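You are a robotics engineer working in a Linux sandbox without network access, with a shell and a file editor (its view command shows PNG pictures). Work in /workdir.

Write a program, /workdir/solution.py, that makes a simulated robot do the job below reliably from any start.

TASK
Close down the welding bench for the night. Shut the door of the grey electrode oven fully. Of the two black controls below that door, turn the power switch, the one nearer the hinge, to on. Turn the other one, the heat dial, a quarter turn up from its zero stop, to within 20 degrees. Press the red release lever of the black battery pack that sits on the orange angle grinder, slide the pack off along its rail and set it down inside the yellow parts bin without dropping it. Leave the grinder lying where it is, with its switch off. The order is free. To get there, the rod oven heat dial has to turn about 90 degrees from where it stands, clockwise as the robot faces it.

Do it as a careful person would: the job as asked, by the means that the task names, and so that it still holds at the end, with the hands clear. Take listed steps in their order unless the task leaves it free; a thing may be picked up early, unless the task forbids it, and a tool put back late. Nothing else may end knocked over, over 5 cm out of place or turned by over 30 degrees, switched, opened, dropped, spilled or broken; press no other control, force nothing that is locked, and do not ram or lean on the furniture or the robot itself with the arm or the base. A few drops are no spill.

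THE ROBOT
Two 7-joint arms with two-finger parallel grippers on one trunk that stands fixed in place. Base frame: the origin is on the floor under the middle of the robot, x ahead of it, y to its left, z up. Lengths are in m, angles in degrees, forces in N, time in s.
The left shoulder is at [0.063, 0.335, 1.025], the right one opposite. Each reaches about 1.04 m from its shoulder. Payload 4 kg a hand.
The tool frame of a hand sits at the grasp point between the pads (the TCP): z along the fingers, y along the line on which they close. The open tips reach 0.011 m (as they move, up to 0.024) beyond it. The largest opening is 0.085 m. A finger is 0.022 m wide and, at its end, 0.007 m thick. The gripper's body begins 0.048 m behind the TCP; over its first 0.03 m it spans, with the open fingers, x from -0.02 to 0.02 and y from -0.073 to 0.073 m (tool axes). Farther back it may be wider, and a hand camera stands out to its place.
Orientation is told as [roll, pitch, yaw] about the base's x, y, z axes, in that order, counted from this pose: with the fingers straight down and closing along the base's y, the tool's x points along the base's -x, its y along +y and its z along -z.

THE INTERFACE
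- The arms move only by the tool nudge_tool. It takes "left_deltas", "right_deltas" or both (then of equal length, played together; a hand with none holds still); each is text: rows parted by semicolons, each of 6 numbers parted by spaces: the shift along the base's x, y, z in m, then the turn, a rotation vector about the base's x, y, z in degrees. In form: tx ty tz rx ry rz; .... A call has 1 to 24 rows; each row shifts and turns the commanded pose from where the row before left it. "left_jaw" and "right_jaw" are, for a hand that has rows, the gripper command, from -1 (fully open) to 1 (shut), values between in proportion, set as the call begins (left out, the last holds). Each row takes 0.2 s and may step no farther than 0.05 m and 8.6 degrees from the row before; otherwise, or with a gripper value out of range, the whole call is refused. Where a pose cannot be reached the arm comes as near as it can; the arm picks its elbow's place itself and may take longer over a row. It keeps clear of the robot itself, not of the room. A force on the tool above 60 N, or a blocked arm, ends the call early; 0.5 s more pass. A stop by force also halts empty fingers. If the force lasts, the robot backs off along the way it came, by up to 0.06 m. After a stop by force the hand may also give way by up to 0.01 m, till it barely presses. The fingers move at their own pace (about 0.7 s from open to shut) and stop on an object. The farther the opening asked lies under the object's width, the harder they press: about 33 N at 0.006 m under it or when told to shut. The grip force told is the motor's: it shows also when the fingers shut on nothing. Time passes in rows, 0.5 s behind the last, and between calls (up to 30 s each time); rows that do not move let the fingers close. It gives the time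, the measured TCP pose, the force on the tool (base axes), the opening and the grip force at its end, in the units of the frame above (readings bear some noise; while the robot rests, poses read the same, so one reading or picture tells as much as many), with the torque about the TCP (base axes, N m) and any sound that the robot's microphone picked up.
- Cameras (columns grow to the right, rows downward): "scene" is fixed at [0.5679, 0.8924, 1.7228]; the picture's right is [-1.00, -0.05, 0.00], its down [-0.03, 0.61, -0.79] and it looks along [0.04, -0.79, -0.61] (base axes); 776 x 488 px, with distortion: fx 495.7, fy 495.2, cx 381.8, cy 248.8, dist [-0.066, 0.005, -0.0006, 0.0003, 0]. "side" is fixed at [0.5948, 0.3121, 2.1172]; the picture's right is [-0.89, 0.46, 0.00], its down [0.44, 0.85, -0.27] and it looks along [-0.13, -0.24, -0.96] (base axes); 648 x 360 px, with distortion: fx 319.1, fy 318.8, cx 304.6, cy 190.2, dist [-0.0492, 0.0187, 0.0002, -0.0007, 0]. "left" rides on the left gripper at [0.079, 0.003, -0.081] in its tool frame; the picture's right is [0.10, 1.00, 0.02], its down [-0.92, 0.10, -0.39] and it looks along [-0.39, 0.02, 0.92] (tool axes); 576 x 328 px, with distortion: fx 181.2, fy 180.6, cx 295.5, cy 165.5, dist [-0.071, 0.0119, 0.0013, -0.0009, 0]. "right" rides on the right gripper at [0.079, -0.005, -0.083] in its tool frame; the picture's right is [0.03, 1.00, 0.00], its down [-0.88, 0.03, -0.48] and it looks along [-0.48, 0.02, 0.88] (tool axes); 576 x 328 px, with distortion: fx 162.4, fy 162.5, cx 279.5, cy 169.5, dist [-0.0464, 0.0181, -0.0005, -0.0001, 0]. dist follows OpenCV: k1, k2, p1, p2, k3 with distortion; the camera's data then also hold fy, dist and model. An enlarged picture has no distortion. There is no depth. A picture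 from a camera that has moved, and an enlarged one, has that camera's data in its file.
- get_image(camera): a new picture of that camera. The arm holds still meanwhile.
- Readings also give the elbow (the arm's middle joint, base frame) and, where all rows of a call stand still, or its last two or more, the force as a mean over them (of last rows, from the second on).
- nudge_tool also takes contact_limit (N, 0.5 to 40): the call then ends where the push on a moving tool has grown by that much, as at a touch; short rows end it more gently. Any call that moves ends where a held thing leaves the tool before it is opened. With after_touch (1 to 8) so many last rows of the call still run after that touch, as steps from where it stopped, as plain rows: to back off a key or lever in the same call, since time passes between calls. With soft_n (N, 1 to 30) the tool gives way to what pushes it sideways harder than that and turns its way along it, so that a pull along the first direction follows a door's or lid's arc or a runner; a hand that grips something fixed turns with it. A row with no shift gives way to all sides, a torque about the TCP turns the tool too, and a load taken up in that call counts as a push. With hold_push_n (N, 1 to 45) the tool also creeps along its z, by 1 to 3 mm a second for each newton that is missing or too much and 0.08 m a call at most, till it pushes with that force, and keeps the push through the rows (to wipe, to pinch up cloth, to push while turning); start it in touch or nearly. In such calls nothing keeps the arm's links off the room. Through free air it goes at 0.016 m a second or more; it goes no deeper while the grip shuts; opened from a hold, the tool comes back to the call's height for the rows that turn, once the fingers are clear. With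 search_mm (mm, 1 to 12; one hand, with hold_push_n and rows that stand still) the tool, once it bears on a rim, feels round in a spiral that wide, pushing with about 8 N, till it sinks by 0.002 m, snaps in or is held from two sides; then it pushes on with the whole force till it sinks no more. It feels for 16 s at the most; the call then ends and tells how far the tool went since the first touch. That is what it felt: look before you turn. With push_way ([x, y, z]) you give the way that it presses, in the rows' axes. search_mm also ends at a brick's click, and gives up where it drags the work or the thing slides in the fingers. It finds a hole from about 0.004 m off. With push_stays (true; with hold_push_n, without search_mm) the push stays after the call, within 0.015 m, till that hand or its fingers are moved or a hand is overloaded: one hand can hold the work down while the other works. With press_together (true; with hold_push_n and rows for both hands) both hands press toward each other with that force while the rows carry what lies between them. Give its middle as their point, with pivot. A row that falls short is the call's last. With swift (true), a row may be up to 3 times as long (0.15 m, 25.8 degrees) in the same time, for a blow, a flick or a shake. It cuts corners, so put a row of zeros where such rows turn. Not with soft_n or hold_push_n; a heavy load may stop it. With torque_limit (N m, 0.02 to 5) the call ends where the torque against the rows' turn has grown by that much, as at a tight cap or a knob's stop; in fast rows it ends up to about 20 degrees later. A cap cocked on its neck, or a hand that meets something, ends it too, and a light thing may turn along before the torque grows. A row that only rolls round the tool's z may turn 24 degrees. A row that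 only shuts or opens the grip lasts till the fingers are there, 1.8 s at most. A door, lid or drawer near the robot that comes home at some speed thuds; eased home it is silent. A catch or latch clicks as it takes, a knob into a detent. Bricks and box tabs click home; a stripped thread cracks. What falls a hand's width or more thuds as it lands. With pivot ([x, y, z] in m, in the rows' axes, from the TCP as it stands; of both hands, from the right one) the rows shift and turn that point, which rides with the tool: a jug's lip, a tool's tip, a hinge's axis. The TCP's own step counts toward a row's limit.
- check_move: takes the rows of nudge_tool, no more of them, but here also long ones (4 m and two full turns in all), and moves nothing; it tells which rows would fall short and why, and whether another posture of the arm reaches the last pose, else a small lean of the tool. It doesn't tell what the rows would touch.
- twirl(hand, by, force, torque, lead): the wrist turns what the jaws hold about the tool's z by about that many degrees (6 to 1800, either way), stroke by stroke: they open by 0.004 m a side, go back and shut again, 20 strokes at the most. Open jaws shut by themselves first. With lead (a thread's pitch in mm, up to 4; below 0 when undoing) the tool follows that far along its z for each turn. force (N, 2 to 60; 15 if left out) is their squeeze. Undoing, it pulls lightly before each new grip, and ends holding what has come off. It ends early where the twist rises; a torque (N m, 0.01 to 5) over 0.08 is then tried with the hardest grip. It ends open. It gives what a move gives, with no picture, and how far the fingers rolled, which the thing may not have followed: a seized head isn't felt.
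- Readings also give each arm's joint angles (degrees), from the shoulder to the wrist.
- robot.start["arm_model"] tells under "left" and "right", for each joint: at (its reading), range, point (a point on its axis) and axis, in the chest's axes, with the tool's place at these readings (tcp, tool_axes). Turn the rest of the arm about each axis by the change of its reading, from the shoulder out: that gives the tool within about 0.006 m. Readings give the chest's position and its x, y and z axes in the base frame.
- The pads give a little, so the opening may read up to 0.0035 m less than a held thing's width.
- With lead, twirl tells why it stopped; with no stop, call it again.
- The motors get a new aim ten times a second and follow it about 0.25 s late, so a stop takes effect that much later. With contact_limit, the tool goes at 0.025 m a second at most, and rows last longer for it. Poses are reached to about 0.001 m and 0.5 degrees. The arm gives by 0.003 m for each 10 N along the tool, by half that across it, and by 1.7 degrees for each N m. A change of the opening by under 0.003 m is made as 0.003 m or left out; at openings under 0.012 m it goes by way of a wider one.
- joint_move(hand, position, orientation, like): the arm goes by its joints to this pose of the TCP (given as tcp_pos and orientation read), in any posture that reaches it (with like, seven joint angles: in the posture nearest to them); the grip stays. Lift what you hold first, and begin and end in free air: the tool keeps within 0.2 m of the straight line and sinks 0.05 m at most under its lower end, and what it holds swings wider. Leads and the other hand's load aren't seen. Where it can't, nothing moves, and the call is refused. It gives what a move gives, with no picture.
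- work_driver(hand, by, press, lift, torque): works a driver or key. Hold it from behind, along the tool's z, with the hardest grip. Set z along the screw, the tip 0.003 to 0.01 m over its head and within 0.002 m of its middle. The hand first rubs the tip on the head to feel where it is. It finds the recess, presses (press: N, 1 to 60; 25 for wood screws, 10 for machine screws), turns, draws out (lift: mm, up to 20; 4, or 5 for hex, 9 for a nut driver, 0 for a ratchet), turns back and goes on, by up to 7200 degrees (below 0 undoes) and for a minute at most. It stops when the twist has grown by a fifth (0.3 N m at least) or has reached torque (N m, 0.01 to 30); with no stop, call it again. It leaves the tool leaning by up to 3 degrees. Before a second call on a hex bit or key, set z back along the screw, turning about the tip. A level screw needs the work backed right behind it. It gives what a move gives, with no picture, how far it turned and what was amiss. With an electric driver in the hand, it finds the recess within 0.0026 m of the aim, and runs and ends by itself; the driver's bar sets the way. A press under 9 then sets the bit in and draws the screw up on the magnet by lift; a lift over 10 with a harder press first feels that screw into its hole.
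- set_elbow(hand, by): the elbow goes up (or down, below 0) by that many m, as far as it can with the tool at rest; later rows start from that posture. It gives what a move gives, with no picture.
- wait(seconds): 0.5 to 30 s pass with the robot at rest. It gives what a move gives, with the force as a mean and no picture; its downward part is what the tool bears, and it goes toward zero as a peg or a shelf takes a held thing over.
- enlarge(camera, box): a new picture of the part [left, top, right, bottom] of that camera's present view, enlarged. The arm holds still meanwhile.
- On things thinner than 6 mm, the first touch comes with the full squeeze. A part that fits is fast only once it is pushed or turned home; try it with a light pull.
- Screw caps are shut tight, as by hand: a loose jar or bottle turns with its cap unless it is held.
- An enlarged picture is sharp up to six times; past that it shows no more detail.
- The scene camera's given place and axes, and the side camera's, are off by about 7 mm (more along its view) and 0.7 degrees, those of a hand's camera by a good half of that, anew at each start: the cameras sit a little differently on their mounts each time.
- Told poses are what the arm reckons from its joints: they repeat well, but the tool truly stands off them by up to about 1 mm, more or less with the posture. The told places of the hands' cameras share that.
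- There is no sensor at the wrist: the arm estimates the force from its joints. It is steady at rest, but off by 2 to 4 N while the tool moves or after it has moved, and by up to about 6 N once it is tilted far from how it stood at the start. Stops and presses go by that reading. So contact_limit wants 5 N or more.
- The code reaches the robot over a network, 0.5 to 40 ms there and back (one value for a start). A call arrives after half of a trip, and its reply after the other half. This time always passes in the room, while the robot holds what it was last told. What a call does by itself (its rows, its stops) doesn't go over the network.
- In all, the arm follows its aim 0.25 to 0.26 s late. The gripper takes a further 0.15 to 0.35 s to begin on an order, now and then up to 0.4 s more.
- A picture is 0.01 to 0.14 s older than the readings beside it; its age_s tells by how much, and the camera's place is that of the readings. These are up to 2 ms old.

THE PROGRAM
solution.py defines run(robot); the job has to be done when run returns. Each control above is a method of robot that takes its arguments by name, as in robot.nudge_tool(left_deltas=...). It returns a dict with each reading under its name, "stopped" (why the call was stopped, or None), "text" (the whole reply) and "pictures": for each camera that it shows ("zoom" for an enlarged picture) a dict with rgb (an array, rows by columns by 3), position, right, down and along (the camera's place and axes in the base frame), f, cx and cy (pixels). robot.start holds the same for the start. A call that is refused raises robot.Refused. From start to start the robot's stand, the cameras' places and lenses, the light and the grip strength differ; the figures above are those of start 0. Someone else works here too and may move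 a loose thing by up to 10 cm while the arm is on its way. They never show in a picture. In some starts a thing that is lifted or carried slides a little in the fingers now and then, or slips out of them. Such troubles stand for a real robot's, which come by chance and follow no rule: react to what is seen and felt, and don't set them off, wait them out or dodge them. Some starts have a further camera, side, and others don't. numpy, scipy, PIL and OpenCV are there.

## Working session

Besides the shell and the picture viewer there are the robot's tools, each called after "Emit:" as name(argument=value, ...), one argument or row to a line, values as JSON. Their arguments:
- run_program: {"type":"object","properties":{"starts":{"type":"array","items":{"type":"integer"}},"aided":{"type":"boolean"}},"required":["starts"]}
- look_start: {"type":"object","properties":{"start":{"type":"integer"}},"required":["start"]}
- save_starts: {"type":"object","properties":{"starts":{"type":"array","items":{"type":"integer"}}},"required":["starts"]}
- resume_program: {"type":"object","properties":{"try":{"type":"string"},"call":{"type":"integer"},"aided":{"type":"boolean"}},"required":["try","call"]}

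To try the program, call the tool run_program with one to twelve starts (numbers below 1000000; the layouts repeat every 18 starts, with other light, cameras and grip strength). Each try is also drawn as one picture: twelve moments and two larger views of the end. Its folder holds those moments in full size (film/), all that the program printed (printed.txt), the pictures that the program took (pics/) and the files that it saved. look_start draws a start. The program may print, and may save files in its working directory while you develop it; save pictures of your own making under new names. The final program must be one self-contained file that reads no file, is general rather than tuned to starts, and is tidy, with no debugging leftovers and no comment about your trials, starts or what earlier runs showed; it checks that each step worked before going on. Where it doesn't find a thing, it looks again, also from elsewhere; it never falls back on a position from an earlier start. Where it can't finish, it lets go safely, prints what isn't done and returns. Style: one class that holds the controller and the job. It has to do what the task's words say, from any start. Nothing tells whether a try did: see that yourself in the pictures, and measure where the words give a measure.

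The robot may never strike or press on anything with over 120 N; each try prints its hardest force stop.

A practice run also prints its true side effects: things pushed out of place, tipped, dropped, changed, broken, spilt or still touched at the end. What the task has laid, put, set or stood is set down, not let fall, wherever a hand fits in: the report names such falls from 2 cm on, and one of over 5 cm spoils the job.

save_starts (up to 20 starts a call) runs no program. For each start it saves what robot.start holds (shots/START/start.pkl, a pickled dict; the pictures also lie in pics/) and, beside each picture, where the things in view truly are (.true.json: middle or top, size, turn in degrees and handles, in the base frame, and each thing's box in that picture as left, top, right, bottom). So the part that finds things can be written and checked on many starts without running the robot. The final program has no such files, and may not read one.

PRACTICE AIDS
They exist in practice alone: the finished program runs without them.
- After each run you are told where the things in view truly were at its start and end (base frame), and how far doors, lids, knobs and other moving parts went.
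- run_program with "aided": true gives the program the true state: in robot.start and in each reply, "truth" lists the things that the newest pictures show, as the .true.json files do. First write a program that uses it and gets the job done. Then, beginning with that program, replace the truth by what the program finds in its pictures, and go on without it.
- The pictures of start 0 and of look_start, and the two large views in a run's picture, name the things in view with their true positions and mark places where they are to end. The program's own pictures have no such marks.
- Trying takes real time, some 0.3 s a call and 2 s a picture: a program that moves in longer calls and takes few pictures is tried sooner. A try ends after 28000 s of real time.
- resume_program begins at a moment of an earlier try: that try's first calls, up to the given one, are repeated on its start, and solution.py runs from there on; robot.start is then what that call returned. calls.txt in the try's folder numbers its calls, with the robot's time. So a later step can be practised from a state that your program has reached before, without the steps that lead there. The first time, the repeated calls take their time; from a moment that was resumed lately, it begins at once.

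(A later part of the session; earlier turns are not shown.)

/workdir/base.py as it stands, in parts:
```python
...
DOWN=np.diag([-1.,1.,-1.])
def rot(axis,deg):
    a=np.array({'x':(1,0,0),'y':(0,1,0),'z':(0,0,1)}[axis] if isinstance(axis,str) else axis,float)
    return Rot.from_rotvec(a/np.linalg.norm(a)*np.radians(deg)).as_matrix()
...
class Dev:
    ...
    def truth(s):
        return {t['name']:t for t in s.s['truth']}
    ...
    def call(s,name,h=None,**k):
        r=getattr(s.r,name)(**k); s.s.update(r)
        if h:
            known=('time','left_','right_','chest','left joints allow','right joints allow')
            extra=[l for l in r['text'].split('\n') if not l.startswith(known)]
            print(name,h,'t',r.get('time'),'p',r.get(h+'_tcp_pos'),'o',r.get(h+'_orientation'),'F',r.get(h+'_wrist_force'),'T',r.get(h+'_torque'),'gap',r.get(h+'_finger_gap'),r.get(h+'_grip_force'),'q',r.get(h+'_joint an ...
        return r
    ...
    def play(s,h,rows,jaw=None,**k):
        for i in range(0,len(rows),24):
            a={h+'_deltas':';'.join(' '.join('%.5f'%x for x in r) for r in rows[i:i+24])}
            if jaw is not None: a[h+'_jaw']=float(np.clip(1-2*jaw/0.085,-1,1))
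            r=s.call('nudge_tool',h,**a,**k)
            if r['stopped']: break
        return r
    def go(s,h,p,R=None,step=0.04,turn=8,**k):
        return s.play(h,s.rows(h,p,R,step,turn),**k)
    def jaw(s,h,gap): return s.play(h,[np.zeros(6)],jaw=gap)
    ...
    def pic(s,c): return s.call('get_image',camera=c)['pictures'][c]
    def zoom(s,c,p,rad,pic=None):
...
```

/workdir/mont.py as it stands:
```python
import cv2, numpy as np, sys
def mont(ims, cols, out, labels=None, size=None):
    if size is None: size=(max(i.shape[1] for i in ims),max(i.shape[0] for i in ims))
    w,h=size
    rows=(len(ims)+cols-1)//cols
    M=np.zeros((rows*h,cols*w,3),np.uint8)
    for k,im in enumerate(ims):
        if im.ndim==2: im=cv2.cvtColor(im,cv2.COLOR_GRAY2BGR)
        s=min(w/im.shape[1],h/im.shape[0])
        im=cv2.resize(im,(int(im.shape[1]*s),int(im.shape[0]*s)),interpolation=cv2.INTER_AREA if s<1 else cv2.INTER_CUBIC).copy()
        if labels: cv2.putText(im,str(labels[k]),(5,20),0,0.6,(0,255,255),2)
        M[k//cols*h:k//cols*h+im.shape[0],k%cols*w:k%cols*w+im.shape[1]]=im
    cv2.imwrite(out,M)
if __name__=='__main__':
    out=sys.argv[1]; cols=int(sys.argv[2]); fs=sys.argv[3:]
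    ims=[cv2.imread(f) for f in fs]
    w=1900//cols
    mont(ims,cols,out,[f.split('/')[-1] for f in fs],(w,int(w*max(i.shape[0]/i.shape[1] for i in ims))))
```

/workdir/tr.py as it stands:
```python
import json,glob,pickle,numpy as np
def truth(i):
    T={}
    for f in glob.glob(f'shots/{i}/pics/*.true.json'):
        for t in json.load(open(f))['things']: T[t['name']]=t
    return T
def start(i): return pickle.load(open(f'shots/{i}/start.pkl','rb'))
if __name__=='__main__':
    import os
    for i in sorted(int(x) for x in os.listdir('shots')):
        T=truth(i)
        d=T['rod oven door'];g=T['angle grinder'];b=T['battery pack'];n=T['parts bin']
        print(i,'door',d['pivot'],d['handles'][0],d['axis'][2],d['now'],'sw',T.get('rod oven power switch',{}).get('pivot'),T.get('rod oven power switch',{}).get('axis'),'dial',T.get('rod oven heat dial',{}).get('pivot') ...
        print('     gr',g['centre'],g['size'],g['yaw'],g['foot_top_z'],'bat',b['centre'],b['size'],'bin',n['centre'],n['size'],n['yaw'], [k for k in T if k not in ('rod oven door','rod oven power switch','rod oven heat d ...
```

```bash
cd /workdir; R=$(ls -d runs/* | tail -1); cat $R/printed.txt | sed 's/ q \[[^]]*\]//'; python3 mont.py tmp/a.png 3 $(ls $R/pics/*.png | sed -n '5,10p')
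```

```text
nudge_tool left t 3.0 p [0.4801, 0.2254, 1.151] o [0.1, -0.1, 90.9] F [-0.3, 1.2, 0.8] T [-0.25, -0.05, 0.02] gap 0.0853 0.0   
nudge_tool left t 4.6 p [0.6292, 0.263, 1.0384] o [-0.2, 35.1, 90.2] F [-0.6, 0.1, -0.3] T [-0.02, 0.02, -0.09] gap 0.0853 0.1   
nudge_tool left t 6.0 p [0.63, 0.2185, 0.9785] o [-0.1, 35.1, 90.2] F [-1.8, 3.1, 7.4] T [-0.02, 0.41, -0.11] gap 0.0856 0.3   
     battery pack [0.625, 0.217, 0.974] -179.0 0 None
     angle grinder [0.512, 0.245, 0.942] -179.0 0 None
     first battery pack release [0.662, 0.217, 0.982] None None -0.0
nudge_tool left t 7.9 p [0.6292, 0.2197, 0.9824] o [0.6, 35.0, 90.6] F [-5.6, 4.6, 9.6] T [-0.51, -0.25, -0.06] gap 0.0713 35.4   
     battery pack [0.625, 0.216, 0.974] -179.0 0 None
     angle grinder [0.512, 0.245, 0.942] -179.0 0 None
     first battery pack release [0.662, 0.217, 0.982] None None 2.8
nudge_tool left t 9.0 p [0.6295, 0.2192, 0.9823] o [0.7, 34.9, 90.5] F [-5.0, 7.4, 13.8] T [-0.42, 0.04, -0.34] gap 0.0713 35.6   
     battery pack [0.625, 0.216, 0.974] -180.0 0 None
     angle grinder [0.512, 0.244, 0.942] -180.0 0 None
     first battery pack release [0.662, 0.216, 0.982] None None 2.7
nudge_tool left t 10.6 p [0.6302, 0.2178, 0.9824] o [0.7, 34.8, 90.4] F [-8.2, 10.5, 29.1] T [-0.06, 0.95, -0.19] gap 0.0716 35.9   
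nudge_tool left t 11.8 p [0.6302, 0.2176, 0.9823] o [0.9, 34.9, 90.6] F [-3.7, 1.9, 0.5] T [0.0, 0.15, 0.25] gap 0.0716 35.0 STOP stopped in row 3 (left hand): the force on the tool changed by as much as was asked; the commanded pose now lies on the row's line, as far along as the tool got ["stopped in row 3 (left hand): the force on the tool changed by as much as was asked; the commanded pose now lies on the row's line, as far along as the tool got"]
     battery pack [0.626, 0.214, 0.974] -180.0 0 None
     angle grinder [0.513, 0.244, 0.942] -180.0 0 None
     first battery pack release [0.663, 0.214, 0.982] None None 2.8
nudge_tool left t 13.4 p [0.6303, 0.2176, 0.9823] o [0.9, 35.0, 90.5] F [0.0, -0.1, 13.5] T [0.42, 1.51, -1.05] gap 0.0716 35.3   
nudge_tool left t 14.7 p [0.6305, 0.2175, 0.9823] o [0.9, 34.8, 90.5] F [-1.4, -1.1, -1.3] T [-0.02, -0.1, -0.06] gap 0.0716 35.2 STOP stopped in row 4 (left hand): the force on the tool changed by as much as was asked; the commanded pose now lies on the row's line, as far along as the tool got ["stopped in row 4 (left hand): the force on the tool changed by as much as was asked; the commanded pose now lies on the row's line, as far along as the tool got"]
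     battery pack [0.626, 0.214, 0.974] -180.0 0 None
     angle grinder [0.513, 0.244, 0.942] -180.0 0 None
     first battery pack release [0.663, 0.214, 0.982] None None 2.9
nudge_tool left t 16.4 p [0.6304, 0.2179, 0.9822] o [1.0, 35.0, 90.6] F [-0.6, 0.3, 11.9] T [0.12, 0.55, -0.67] gap 0.0713 34.9   
nudge_tool left t 17.5 p [0.6304, 0.2182, 0.9822] o [1.1, 35.0, 90.7] F [-2.0, 0.3, 3.1] T [0.51, 0.2, 0.05] gap 0.0713 34.9 STOP stopped in row 3 (left hand): the force on the tool changed by as much as was asked; the commanded pose now lies on the row's line, as far along as the tool got ["stopped in row 3 (left hand): the force on the tool changed by as much as was asked; the commanded pose now lies on the row's line, as far along as the tool got"]
     battery pack [0.626, 0.215, 0.974] -180.0 0 None
     angle grinder [0.513, 0.244, 0.942] -180.0 0 None
     first battery pack release [0.663, 0.215, 0.982] None None 3.1
nudge_tool left t 19.1 p [0.6303, 0.2186, 0.982] o [1.0, 35.1, 90.8] F [-2.2, 1.3, 10.8] T [-0.06, -0.2, 0.1] gap 0.0713 34.9   
```

View /workdir/tmp/a.png

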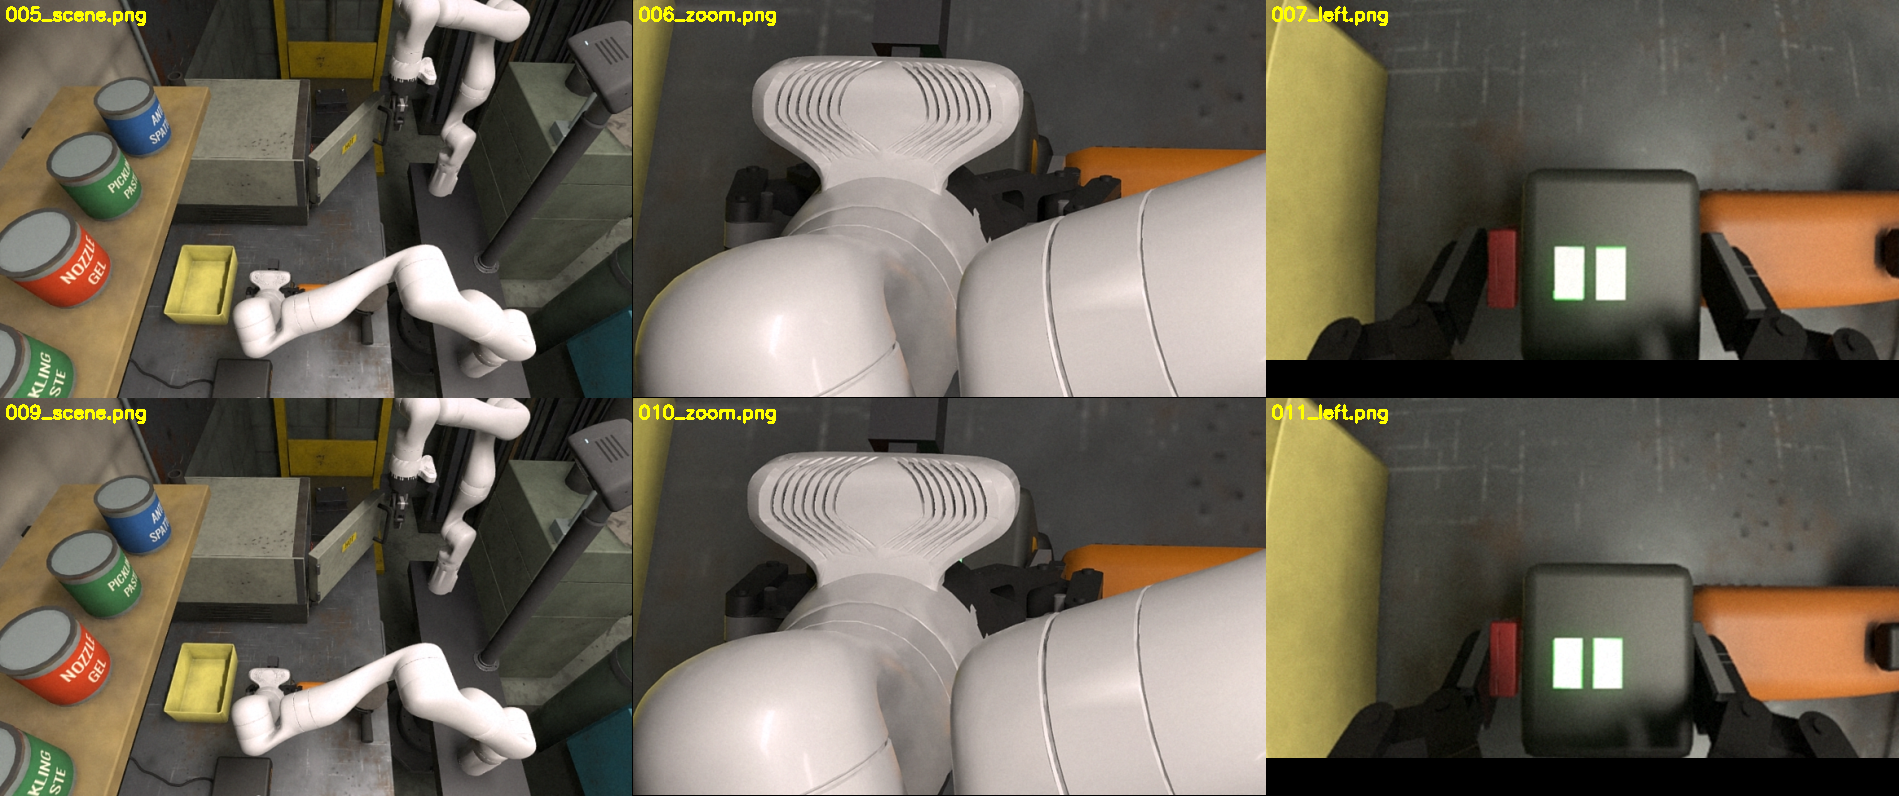

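```bash
cd /workdir; cat > cam.py <<'E'
import json,cv2,numpy as np
np.set_printoptions(precision=4,suppress=True,linewidth=200)
def load(f):
    c=json.load(open(f.replace('.png','.json'))); c={k:(np.array(v) if isinstance(v,list) else v) for k,v in c.items()}
    c['rgb']=cv2.imread(f)[:,:,::-1].copy(); return c
def KM(c): return np.array([[c['f'],0,c['cx']],[0,c.get('fy',c['f']),c['cy']],[0,0,1.]])
def ray(c,uv):
    n=cv2.undistortPoints(np.array(uv,float).reshape(-1,1,2),KM(c),np.array(c.get('dist',np.zeros(5)),float)).reshape(-1,2)
    d=n[:,:1]*c['right']+n[:,1:]*c['down']+c['along']; return (d/np.linalg.norm(d,axis=1)[:,None]).squeeze()
def proj(c,P):
    d=(np.array(P,float).reshape(-1,3)-c['position'])@np.array([c['right'],c['down'],c['along']]).T
    return cv2.projectPoints(d,np.zeros(3),np.zeros(3),KM(c),np.array(c.get('dist',np.zeros(5)),float))[0].reshape(-1,2)
def tri(obs):
    A=np.zeros((3,3));b=np.zeros(3)
    for c,uv in obs:
        d=ray(c,uv);M=np.eye(3)-np.outer(d,d);A+=M;b+=M@c['position']
    p=np.linalg.solve(A,b); return p,[float(np.round(np.linalg.norm(np.cross(p-c['position'],ray(c,uv))),4)) for c,uv in obs]
def hit(c,uv,p,n):
    d=np.atleast_2d(ray(c,uv)); return (c['position']+d*(((np.array(p)-c['position'])@n)/(d@n))[:,None]).squeeze()
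def bench(i):
    from tr import truth
    T=truth(i%18)
    v=np.array(T['parts bin']['centre'])-np.array(T['grinding disc']['centre']); yaw=np.arctan2(v[1],v[0])-np.arctan2(-.02,.445)
    B=np.array([[np.cos(yaw),-np.sin(yaw),0],[np.sin(yaw),np.cos(yaw),0],[0,0,1]])
    O=np.array(T['rod oven door']['pivot']); O[2]=T['parts bin']['foot_top_z'][0]
    return O,B
E
python3 -c "
from cam import *
O,B=bench(0); L=lambda p:(p-O)@B
k=576/807.5
c={n:load(f'runs/004_start0/pics/{n:03d}_zoom.png') for n in (4,8,12,15,21,26)}
off={4:(0,0),8:(807.5,0),12:(0,456.5),15:(807.5,456.5),21:(0,913),26:(807.5,913)}
def T(name,*o):
    p,e=tri([(c[n],((u-off[n][0])*k,(v-off[n][1])*k)) for n,u,v in o]); print(name,L(p),e)
T('led1 corner',(4,321,231),(8,1127,306),(12,372,690))
T('led1 corner b',(4,318,296),(8,1126,349),(12,324,731))
T('led2 corner',(4,417,240),(8,1222,312),(12,440,743))
T('led2 corner b',(4,413,304),(8,1219,356),(12,393,781))
T('lever top outer -y',(4,228,196),(8,1036,266),(12,311,611))
T('lever top inner -y',(4,269,198),(8,1081,268),(12,343,633))
T('lever top outer +y',(4,228,297),(8,1039,335),(12,243,676))
T('lever bottom outer -y',(4,258,167),(8,1077,166),(12,324,552),(15,1310,636))
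T('lever bottom outer +y',(15,1161,624),(21,597,1181),(26,1434,1228))
T('lever bottom inner +y',(21,580,1186),(26,1415,1228))
for n in c: print(n,L(c[n]['position']))
for uv in ((808,1189),(985,1193),(1040,1170),(1080,1112),(1390,1165),(1392,1300),(1436,1300)): print(uv,L(hit(c[26],((uv[0]-807.5)*k,(uv[1]-913)*k),O+B@[0,.255,0],B[:,1])))
for uv in ((700,122),(700,322),(526,240),(580,200),(580,280)): print(uv,L(hit(c[4],(uv[0]*k,uv[1]*k),O+B@[0,0,.05],B[:,2])))
"
```

```text
led1 corner [0.1123 0.2326 0.09  ] [0.0006, 0.0005, 0.0003]
led1 corner b [0.1123 0.249  0.0899] [0.0006, 0.0004, 0.0004]
led2 corner [0.0903 0.2325 0.0897] [0.0005, 0.0004, 0.0004]
led2 corner b [0.0899 0.2489 0.0896] [0.0003, 0.0002, 0.0002]
lever top outer -y [0.1347 0.2284 0.0857] [0.0008, 0.0006, 0.0007]
lever top inner -y [0.1251 0.2282 0.085 ] [0.0011, 0.0011, 0.0005]
lever top outer +y [0.1347 0.2532 0.0862] [0.0006, 0.0004, 0.0004]
lever bottom outer -y [0.1343 0.2282 0.0575] [0.0004, 0.0008, 0.0005, 0.0006]
lever bottom outer +y [0.1344 0.253  0.0578] [0.0004, 0.0007, 0.0008]
lever bottom inner +y [0.1311 0.2536 0.0581] [0.001, 0.001]
4 [0.0905 0.1711 0.2603]
8 [0.0913 0.0807 0.1809]
12 [0.181  0.1525 0.2282]
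15 [0.253 0.238 0.145]
21 [0.1962 0.3839 0.1402]
26 [0.0961 0.4367 0.0743]
(808, 1189) [0.0196 0.255  0.0611]
(985, 1193) [0.0508 0.255  0.0594]
(1040, 1170) [0.0596 0.255  0.0553]
(1080, 1112) [0.0645 0.255  0.0456]
(1390, 1165) [0.1255 0.255  0.0496]
(1392, 1300) [0.1259 0.255  0.0694]
(1436, 1300) [0.1337 0.255  0.0689]
(700, 122) [0.0188 0.2054 0.05  ]
(700, 322) [0.005  0.2635 0.05  ]
(526, 240) [0.06   0.2436 0.05  ]
(580, 200) [0.0468 0.2302 0.05  ]
(580, 280) [0.0426 0.2541 0.05  ]
```

```bash
cd /workdir; sed -i "s/,'STOP' if r\['stopped'\] else '',r\['stopped'\] or '',extra or '')/,[e[:150] for e in extra] or '')/" base.py
cat > e1.py <<'E'
def run(robot):
    d=Dev(robot); T=d.truth()
    ax=T['angle grinder switch']['axis']; B=rot('z',np.degrees(np.arctan2(-ax[1],-ax[0])))
    O=np.array(T['rod oven door']['pivot']); O[2]=T['parts bin']['foot_top_z'][0]
    W=lambda *p: O+B@np.array(p)
    pack=np.array(T['battery pack']['centre'])
    def show():
        d.pic('left'); T=d.truth()
        print('       ',[(t.get('centre'),t.get('yaw'),t.get('tilt'),t.get('now')) for t in (T.get(k,{}) for k in ('battery pack','angle grinder','first battery pack release'))])
    h='left'
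    R=B@rot('y',14)@rot('z',90)@rot('y',35)@DOWN
    g=pack+B@np.array([.004,0.003,0.008])
    d.go(h,W(-.05,.25,.25),B@rot('z',90)@DOWN)
    d.go(h,g-R[:,2]*.08,R)
    d.go(h,g,R,step=.02)
    show()
    d.jaw(h,0)
    show()
    for k in range(10):
        d.play(h,[np.r_[0,0,.001,0,0,0]]*3)
        show()
    d.zoom('scene',pack,.08)
    d.zoom('right',pack,.08)
E
cat base.py e1.py > solution.py
```

```text
(no output)
```

Emit:
run_program(
  starts=[1],
  aided=true,
)

```text
start 1: the program ran to its end; ended at 20 s after 30 calls; force stops 0; side effects: pack is still touched; pack release is still touched; picture: runs/006_start1/film.png
truly, at the start (base frame, m): rod oven door middle [0.448, -0.175, 1.122], turned to 35.0 degrees (shut 0.0, open 110.0); rod oven power switch middle [0.552, -0.074, 0.962], turned to -0.0 degrees (shut 0.0, open 90.0); rod oven heat dial middle [0.553, -0.154, 0.962], turned to -0.0 degrees (shut 0.0, open 120.0); angle grinder middle [0.512, 0.245, 0.942], turned -179.0 degrees; battery pack middle [0.625, 0.217, 0.974], turned -179.0 degrees; parts bin middle [0.84, 0.199, 0.946], turned -179.0 degrees; grinding disc middle [0.395, 0.214, 0.978], turned to 0.0 degrees (shut 0.0, open 360.0); angle grinder switch middle [0.485, 0.215, 0.97], slid to 0.0 (shut 0.0, open 0.012); first battery pack release middle [0.662, 0.217, 0.982], turned to -0.0 degrees (shut 0.0, open 14.0)
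truly, at the end (base frame, m): rod oven door middle [0.448, -0.175, 1.122], turned to 35.0 degrees (shut 0.0, open 110.0); rod oven power switch middle [0.552, -0.074, 0.962], turned to -0.0 degrees (shut 0.0, open 90.0); rod oven heat dial middle [0.553, -0.154, 0.962], turned to -0.0 degrees (shut 0.0, open 120.0); angle grinder middle [0.513, 0.244, 0.942], turned -180.0 degrees; battery pack middle [0.626, 0.216, 1.003], turned -179.0 degrees; parts bin middle [0.84, 0.199, 0.946], turned -179.0 degrees; first battery pack release middle [0.662, 0.216, 1.01], turned to 14.0 degrees (shut 0.0, open 14.0); angle grinder switch middle [0.486, 0.214, 0.97], slid to 0.0 (shut 0.0, open 0.012); grinding disc middle [0.396, 0.214, 0.978], turned to -0.0 degrees (shut 0.0, open 360.0); battery charger middle [0.699, 0.448, 0.926], turned -89.0 degrees; welding bench fourth drawer middle [0.498, -0.038, 0.783], slid to 0.0 (shut 0.0, open 0.34); battery charger cord middle [0.936, 0.415, 0.94]; welding bench third drawer middle [0.492, 0.524, 0.783], slid to 0.0 (shut 0.0, open 0.34)
truly, parts that move: rod oven door turns from 0 (shut) to 110 (open) degrees: 35 at the start, 35 to 35 on the way, 35 at the end; rod oven power switch turns from 0 (shut) to 90 (open) degrees: -0 at the start, -0 to -0 on the way, -0 at the end; rod oven heat dial turns from 0 (shut) to 120 (open) degrees: -0 at the start, -0 to -0 on the way, -0 at the end; grinding disc turns from 0 (shut) to 360 (open) degrees: 0 at the start, 0 to 0 on the way, -0 at the end; angle grinder switch slides from 0 (shut) to 12 (open) mm: 0 at the start, 0 to 0 on the way, 0 at the end; first battery pack release turns from 0 (shut) to 14 (open) degrees: -0 at the start, -0 to 14 on the way, 14 at the end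; welding bench third drawer slides from 0 (shut) to 340 (open) mm: 0 at the start, 0 to 0 on the way, 0 at the end; welding bench fourth drawer slides from 0 (shut) to 340 (open) mm: 0 at the start, 0 to 0 on the way, 0 at the end
ft t 11.6 p [0.6297, 0.2196, 0.9908] o [16.8, 33.6, 100.3] F [0.0, 0.3, -5.6] T [0.03, 0.12, -0.11] gap 0.0704 34.8 q [-2.2, 50.1, 10.3, 50.7, -40.3, 98.3, 95.7] ['heard: pop']
        [([0.627, 0.215, 0.981], -179.0, 0, None), ([0.513, 0.244, 0.942], -180.0, 0, None), ([0.662, 0.215, 0.988], None, None, 14.0)]
nudge_tool left t 12.7 p [0.6292, 0.2196, 0.9931] o [17.0, 33.7, 100.4] F [-1.1, -0.5, -3.6] T [0.21, -0.02, -0.14] gap 0.0704 35.8 q [-2.4, 50.0, 10.1, 50.4, -40.4, 98.6, 95.5] 
        [([0.626, 0.215, 0.985], -179.0, 0, None), ([0.513, 0.244, 0.942], -180.0, 0, None), ([0.662, 0.215, 0.992], None, None, 14.0)]
nudge_tool left t 13.9 p [0.6291, 0.2203, 0.9963] o [17.0, 33.7, 100.4] F [-1.6, -0.9, -3.8] T [0.19, -0.1, -0.08] gap 0.0704 35.3 q [-2.5, 49.9, 10.1, 50.0, -40.4, 99.0, 95.2] 
        [([0.626, 0.216, 0.988], -179.0, 0, None), ([0.513, 0.244, 0.942], -180.0, 0, None), ([0.662, 0.216, 0.995], None, None, 14.0)]
nudge_tool left t 15.1 p [0.6291, 0.2199, 0.9997] o [17.0, 33.7, 100.4] F [-0.2, -0.4, -4.7] T [0.07, 0.13, -0.2] gap 0.0704 35.1 q [-2.4, 49.8, 10.1, 49.6, -40.4, 99.4, 94.9] 
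        [([0.626, 0.215, 0.991], -179.0, 0, None), ([0.513, 0.244, 0.942], -180.0, 0, None), ([0.662, 0.216, 0.998], None, None, 14.0)]
nudge_tool left t 16.2 p [0.629, 0.2194, 1.0017] o [17.0, 33.7, 100.4] F [0.4, -0.9, -4.7] T [0.11, 0.21, -0.26] gap 0.0704 35.4 q [-2.5, 49.7, 10.0, 49.4, -40.4, 99.6, 94.6] 
        [([0.626, 0.215, 0.994], -179.0, 0, None), ([0.513, 0.244, 0.942], -180.0, 0, None), ([0.662, 0.215, 1.0], None, None, 14.0)]
nudge_tool left t 17.4 p [0.629, 0.2201, 1.0049] o [17.0, 33.7, 100.4] F [-0.1, -0.3, -3.5] T [0.13, 0.05, -0.22] gap 0.0704 35.7 q [-2.5, 49.7, 10.0, 49.0, -40.4, 100.0, 94.4] 
        [([0.626, 0.215, 0.997], -179.0, 0, None), ([0.513, 0.244, 0.942], -180.0, 0, None), ([0.662, 0.216, 1.003], None, None, 14.0)]
nudge_tool left t 18.6 p [0.6292, 0.2195, 1.0079] o [17.0, 33.7, 100.4] F [0.8, 0.3, -3.5] T [0.1, 0.16, -0.34] gap 0.0704 35.4 q [-2.5, 49.6, 9.9, 48.5, -40.4, 100.4, 94.0] 
        [([0.626, 0.215, 1.0], -179.0, 0, None), ([0.513, 0.244, 0.942], -180.0, 0, None), ([0.662, 0.215, 1.007], None, None, 14.0)]
nudge_tool left t 19.7 p [0.6293, 0.2203, 1.0111] o [17.0, 33.7, 100.4] F [-0.5, 0.4, -3.7] T [0.08, 0.03, -0.23] gap 0.0704 35.4 q [-2.6, 49.5, 9.9, 48.1, -40.4, 100.8, 93.7] 
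        [([0.626, 0.216, 1.003], -179.0, 0, None), ([0.513, 0.244, 0.942], -180.0, 0, None), ([0.662, 0.216, 1.01], None, None, 14.0)]
```

```bash
cd /workdir; R=$(ls -d runs/* | tail -1); cat $R/printed.txt | head -14 | sed 's/ q \[[^]]*\]//'; python3 mont.py tmp/a.png 3 $R/pics/005_left.png $R/pics/007_left.png $(ls $R/pics/*.png | tail -5 | grep -v scene)
```

```text
nudge_tool left t 3.0 p [0.4796, 0.2258, 1.151] o [0.1, -0.2, 90.9] F [-0.3, 1.1, 1.6] T [-0.21, -0.04, 0.03] gap 0.0853 0.0 
nudge_tool left t 4.5 p [0.6446, 0.266, 1.0458] o [16.7, 34.3, 99.7] F [-0.4, 0.1, -0.9] T [-0.06, 0.1, -0.15] gap 0.0853 0.1 
nudge_tool left t 6.0 p [0.6292, 0.2207, 0.9811] o [16.7, 33.8, 100.4] F [0.2, 0.0, 0.6] T [-0.01, 0.03, -0.19] gap 0.0853 0.1 
        [([0.625, 0.217, 0.974], -179.0, 0, None), ([0.512, 0.245, 0.942], -179.0, 0, None), ([0.662, 0.217, 0.982], None, None, -0.0)]
nudge_tool left t 7.9 p [0.6278, 0.2213, 0.9827] o [17.0, 33.7, 100.4] F [-6.9, 1.9, 1.8] T [0.14, -0.23, -0.18] gap 0.0704 35.6 
        [([0.625, 0.217, 0.974], -179.0, 0, None), ([0.512, 0.245, 0.942], -179.0, 0, None), ([0.66, 0.217, 0.981], None, None, 14.0)]
nudge_tool left t 9.1 p [0.6278, 0.2212, 0.9827] o [17.0, 33.8, 100.3] F [-3.0, 1.6, -1.4] T [-0.01, 0.05, -0.48] gap 0.0704 35.4 
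        [([0.625, 0.217, 0.974], -179.0, 0, None), ([0.512, 0.245, 0.942], -179.0, 0, None), ([0.661, 0.217, 0.981], None, None, 14.0)]
nudge_tool left t 10.2 p [0.6279, 0.221, 0.9827] o [17.0, 33.7, 100.3] F [-3.1, 1.3, -7.1] T [-0.18, -0.25, -0.12] gap 0.0704 35.0 
        [([0.625, 0.216, 0.974], -179.0, 0, None), ([0.512, 0.245, 0.942], -179.0, 0, None), ([0.661, 0.217, 0.981], None, None, 14.0)]
nudge_tool left t 11.6 p [0.6297, 0.2196, 0.9908] o [16.8, 33.6, 100.3] F [0.0, 0.3, -5.6] T [0.03, 0.12, -0.11] gap 0.0704 34.8 ['heard: pop']
        [([0.627, 0.215, 0.981], -179.0, 0, None), ([0.513, 0.244, 0.942], -180.0, 0, None), ([0.662, 0.215, 0.988], None, None, 14.0)]
nudge_tool left t 12.7 p [0.6292, 0.2196, 0.9931] o [17.0, 33.7, 100.4] F [-1.1, -0.5, -3.6] T [0.21, -0.02, -0.14] gap 0.0704 35.8 
        [([0.626, 0.215, 0.985], -179.0, 0, None), ([0.513, 0.244, 0.942], -180.0, 0, None), ([0.662, 0.215, 0.992], None, None, 14.0)]
```

View /workdir/tmp/a.png

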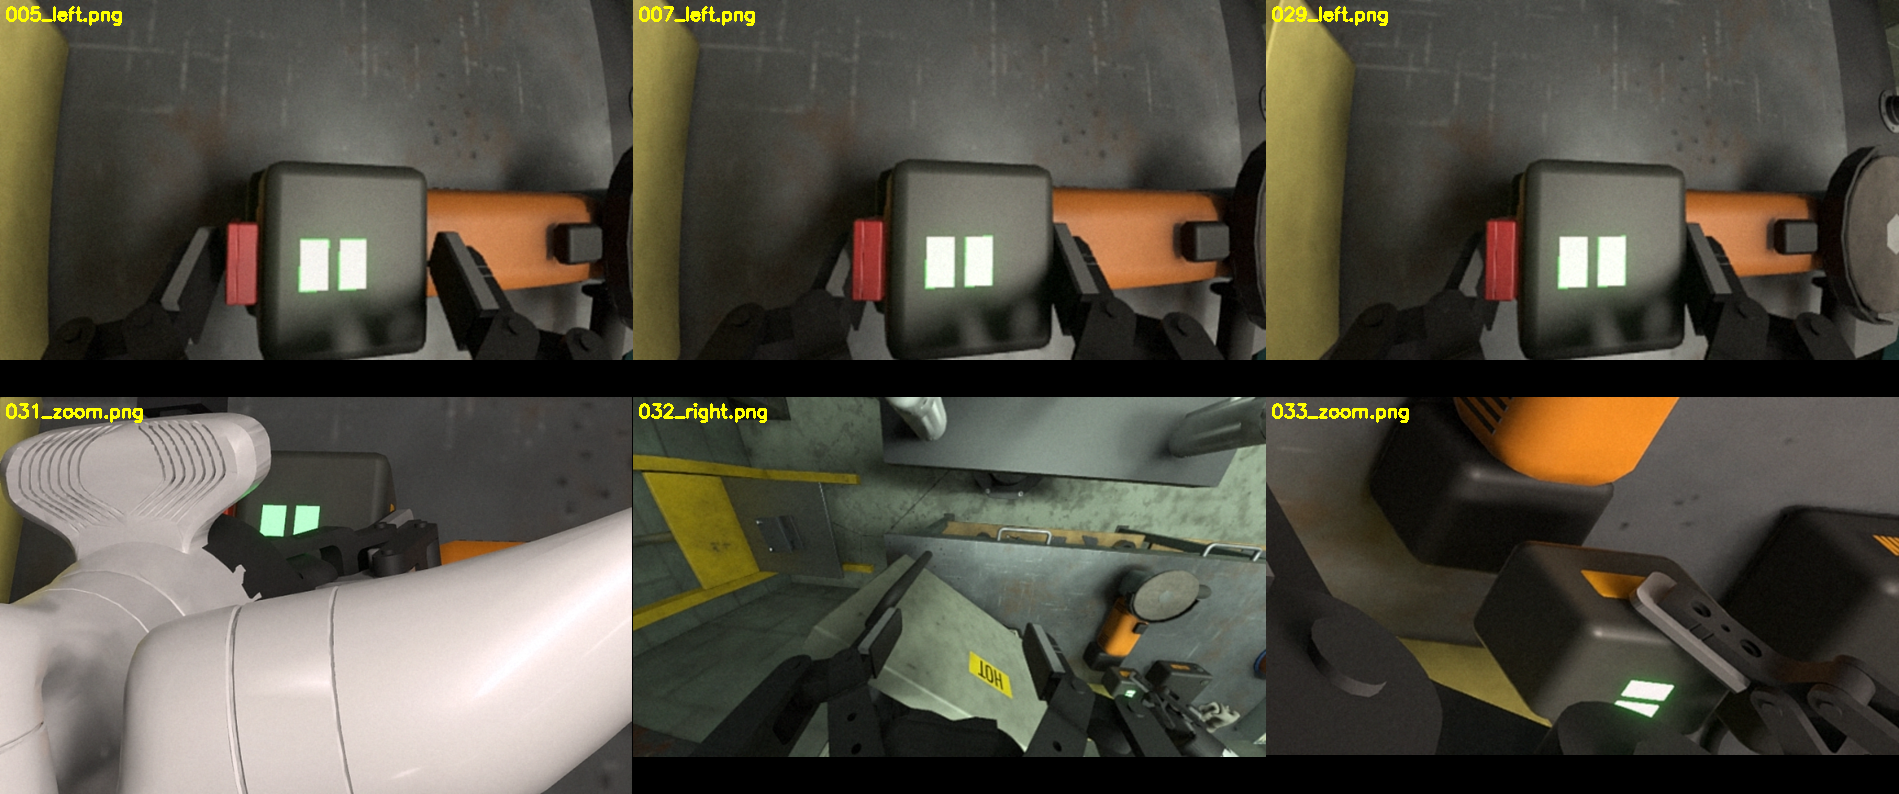

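Emit:
save_starts(
  starts=[20,21,22,23,24,25,26,27,28,29,30,31,32,33,34,35,1001,50002,777777,999999],
)

```text
shots/20: start.pkl, pics/000_scene.true.json, pics/000_right.true.json, pics/000_left.true.json, pics/000_side.true.json
shots/21: start.pkl, pics/000_scene.true.json, pics/000_right.true.json, pics/000_left.true.json, pics/000_side.true.json
shots/22: start.pkl, pics/000_scene.true.json, pics/000_right.true.json, pics/000_left.true.json, pics/000_side.true.json
shots/23: start.pkl, pics/000_scene.true.json, pics/000_right.true.json, pics/000_left.true.json, pics/000_side.true.json
shots/24: start.pkl, pics/000_scene.true.json, pics/000_right.true.json, pics/000_left.true.json, pics/000_side.true.json
shots/25: start.pkl, pics/000_scene.true.json, pics/000_right.true.json, pics/000_left.true.json, pics/000_side.true.json
shots/26: start.pkl, pics/000_scene.true.json, pics/000_right.true.json, pics/000_left.true.json, pics/000_side.true.json
shots/27: start.pkl, pics/000_scene.true.json, pics/000_right.true.json, pics/000_left.true.json, pics/000_side.true.json
shots/28: start.pkl, pics/000_scene.true.json, pics/000_right.true.json, pics/000_left.true.json, pics/000_side.true.json
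shots/29: start.pkl, pics/000_scene.true.json, pics/000_right.true.json, pics/000_left.true.json, pics/000_side.true.json
shots/30: start.pkl, pics/000_scene.true.json, pics/000_right.true.json, pics/000_left.true.json, pics/000_side.true.json
shots/31: start.pkl, pics/000_scene.true.json, pics/000_right.true.json, pics/000_left.true.json, pics/000_side.true.json
shots/32: start.pkl, pics/000_scene.true.json, pics/000_right.true.json, pics/000_left.true.json, pics/000_side.true.json
shots/33: start.pkl, pics/000_scene.true.json, pics/000_right.true.json, pics/000_left.true.json, pics/000_side.true.json
shots/34: start.pkl, pics/000_scene.true.json, pics/000_right.true.json, pics/000_left.true.json, pics/000_side.true.json
shots/35: start.pkl, pics/000_scene.true.json, pics/000_right.true.json, pics/000_left.true.json, pics/000_side.true.json
shots/1001: start.pkl, pics/000_scene.true.json, pics/000_right.true.json, pics/000_left.true.json, pics/000_side.true.json
shots/50002: start.pkl, pics/000_scene.true.json, pics/000_right.true.json, pics/000_left.true.json, pics/000_side.true.json
shots/777777: start.pkl, pics/000_scene.true.json, pics/000_right.true.json, pics/000_left.true.json, pics/000_side.true.json
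shots/999999: start.pkl, pics/000_scene.true.json, pics/000_right.true.json, pics/000_left.true.json, pics/000_side.true.json
```

```bash
cd /workdir; python3 -c "
from tr import *
from mont import *
import os
S=sorted(int(x) for x in os.listdir('shots'))
for i in S[20:]:
    T=truth(i);U=truth(i%18); s=start(i)
    print(i,list(s['pictures']),s['pictures']['scene']['position'],s['pictures']['left']['f'],s['pictures']['right']['f'],[k for k in T if k in U and any(T[k].get(a)!=U[k].get(a) for a in ('centre','now','size'))])
mont([cv2.imread(f'shots/{i}/pics/000_scene.png') for i in S[20:]],5,'tmp/a.png',S[20:],(388,244))
"
cat > e1.py <<'E'
def run(robot):
    d=Dev(robot); T=d.truth()
    ax=T['angle grinder switch']['axis']; B=rot('z',np.degrees(np.arctan2(-ax[1],-ax[0])))
    O=np.array(T['rod oven door']['pivot']); O[2]=T['parts bin']['foot_top_z'][0]
    W=lambda *p: O+B@np.array(p)
    pack=np.array(T['battery pack']['centre'])
    h='left'
    import io,contextlib
    out=[]
    with contextlib.redirect_stdout(io.StringIO()):
        R=B@rot('y',14)@rot('z',90)@rot('y',35)@DOWN
        g=pack+B@np.array([.003,0.003,0.008])
        d.go(h,W(-.05,.25,.25),B@rot('z',90)@DOWN)
        d.go(h,g-R[:,2]*.08,R)
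        d.go(h,g,R,step=.02)
        d.jaw(h,0)
        for k in range(14):
            r=d.play(h,[np.r_[0,0,.001,0,0,0]]*2)
            out.append((round(1000*(r['left_tcp_pos'][2]-g[2])),r['left_wrist_force'][2]))
            if 'heard' in r: out.append(r['heard']); break
        d.pic(h)
    print(out)
E
cat base.py e1.py > solution.py
```

```text
20 ['scene', 'right', 'left', 'side'] [0.1788 0.9626 1.9874] 162.2 246.4 []
21 ['scene', 'right', 'left', 'side'] [0.5627 0.7312 1.9363] 183.1 183.6 []
22 ['scene', 'right', 'left', 'side'] [0.5866 0.8361 1.702 ] 154.6 222.4 []
23 ['scene', 'right', 'left', 'side'] [0.4717 1.0505 2.0782] 163.0 191.6 ['parts bin']
24 ['scene', 'right', 'left', 'side'] [0.6845 0.8837 1.6901] 191.3 178.1 []
25 ['scene', 'right', 'left', 'side'] [0.4989 0.6402 1.8575] 239.8 179.3 []
26 ['scene', 'right', 'left', 'side'] [0.6336 0.6507 1.9543] 171.1 196.2 []
27 ['scene', 'right', 'left', 'side'] [0.581  0.6753 1.8938] 181.2 167.1 []
28 ['scene', 'right', 'left', 'side'] [0.3071 0.835  1.7652] 190.4 155.2 ['rod oven door', 'angle grinder', 'parts bin']
29 ['scene', 'right', 'left', 'side'] [0.6368 0.7657 1.8264] 171.5 162.1 []
30 ['scene', 'right', 'left', 'side'] [0.312  1.063  1.9658] 239.8 154.3 []
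31 ['scene', 'right', 'left', 'side'] [0.4582 1.3205 2.2961] 158.3 174.6 []
32 ['scene', 'right', 'left', 'side'] [0.0425 1.0893 1.943 ] 138.0 155.5 []
33 ['scene', 'right', 'left', 'side'] [0.4669 0.6736 1.9195] 161.2 152.5 []
34 ['scene', 'right', 'left', 'side'] [0.5178 0.7574 1.8075] 168.8 172.6 []
35 ['scene', 'right', 'left', 'side'] [0.669  1.0197 2.0446] 158.9 175.3 []
1001 ['scene', 'right', 'left', 'side'] [0.3702 0.8966 1.6435] 178.9 152.6 ['battery pack']
50002 ['scene', 'right', 'left', 'side'] [0.4996 0.6642 1.8985] 200.6 206.4 []
777777 ['scene', 'right', 'left', 'side'] [ 0.3136 -0.5003  1.9501] 193.0 146.9 []
999999 ['scene', 'right', 'left', 'side'] [0.6936 0.8405 1.6882] 235.3 165.4 []
```

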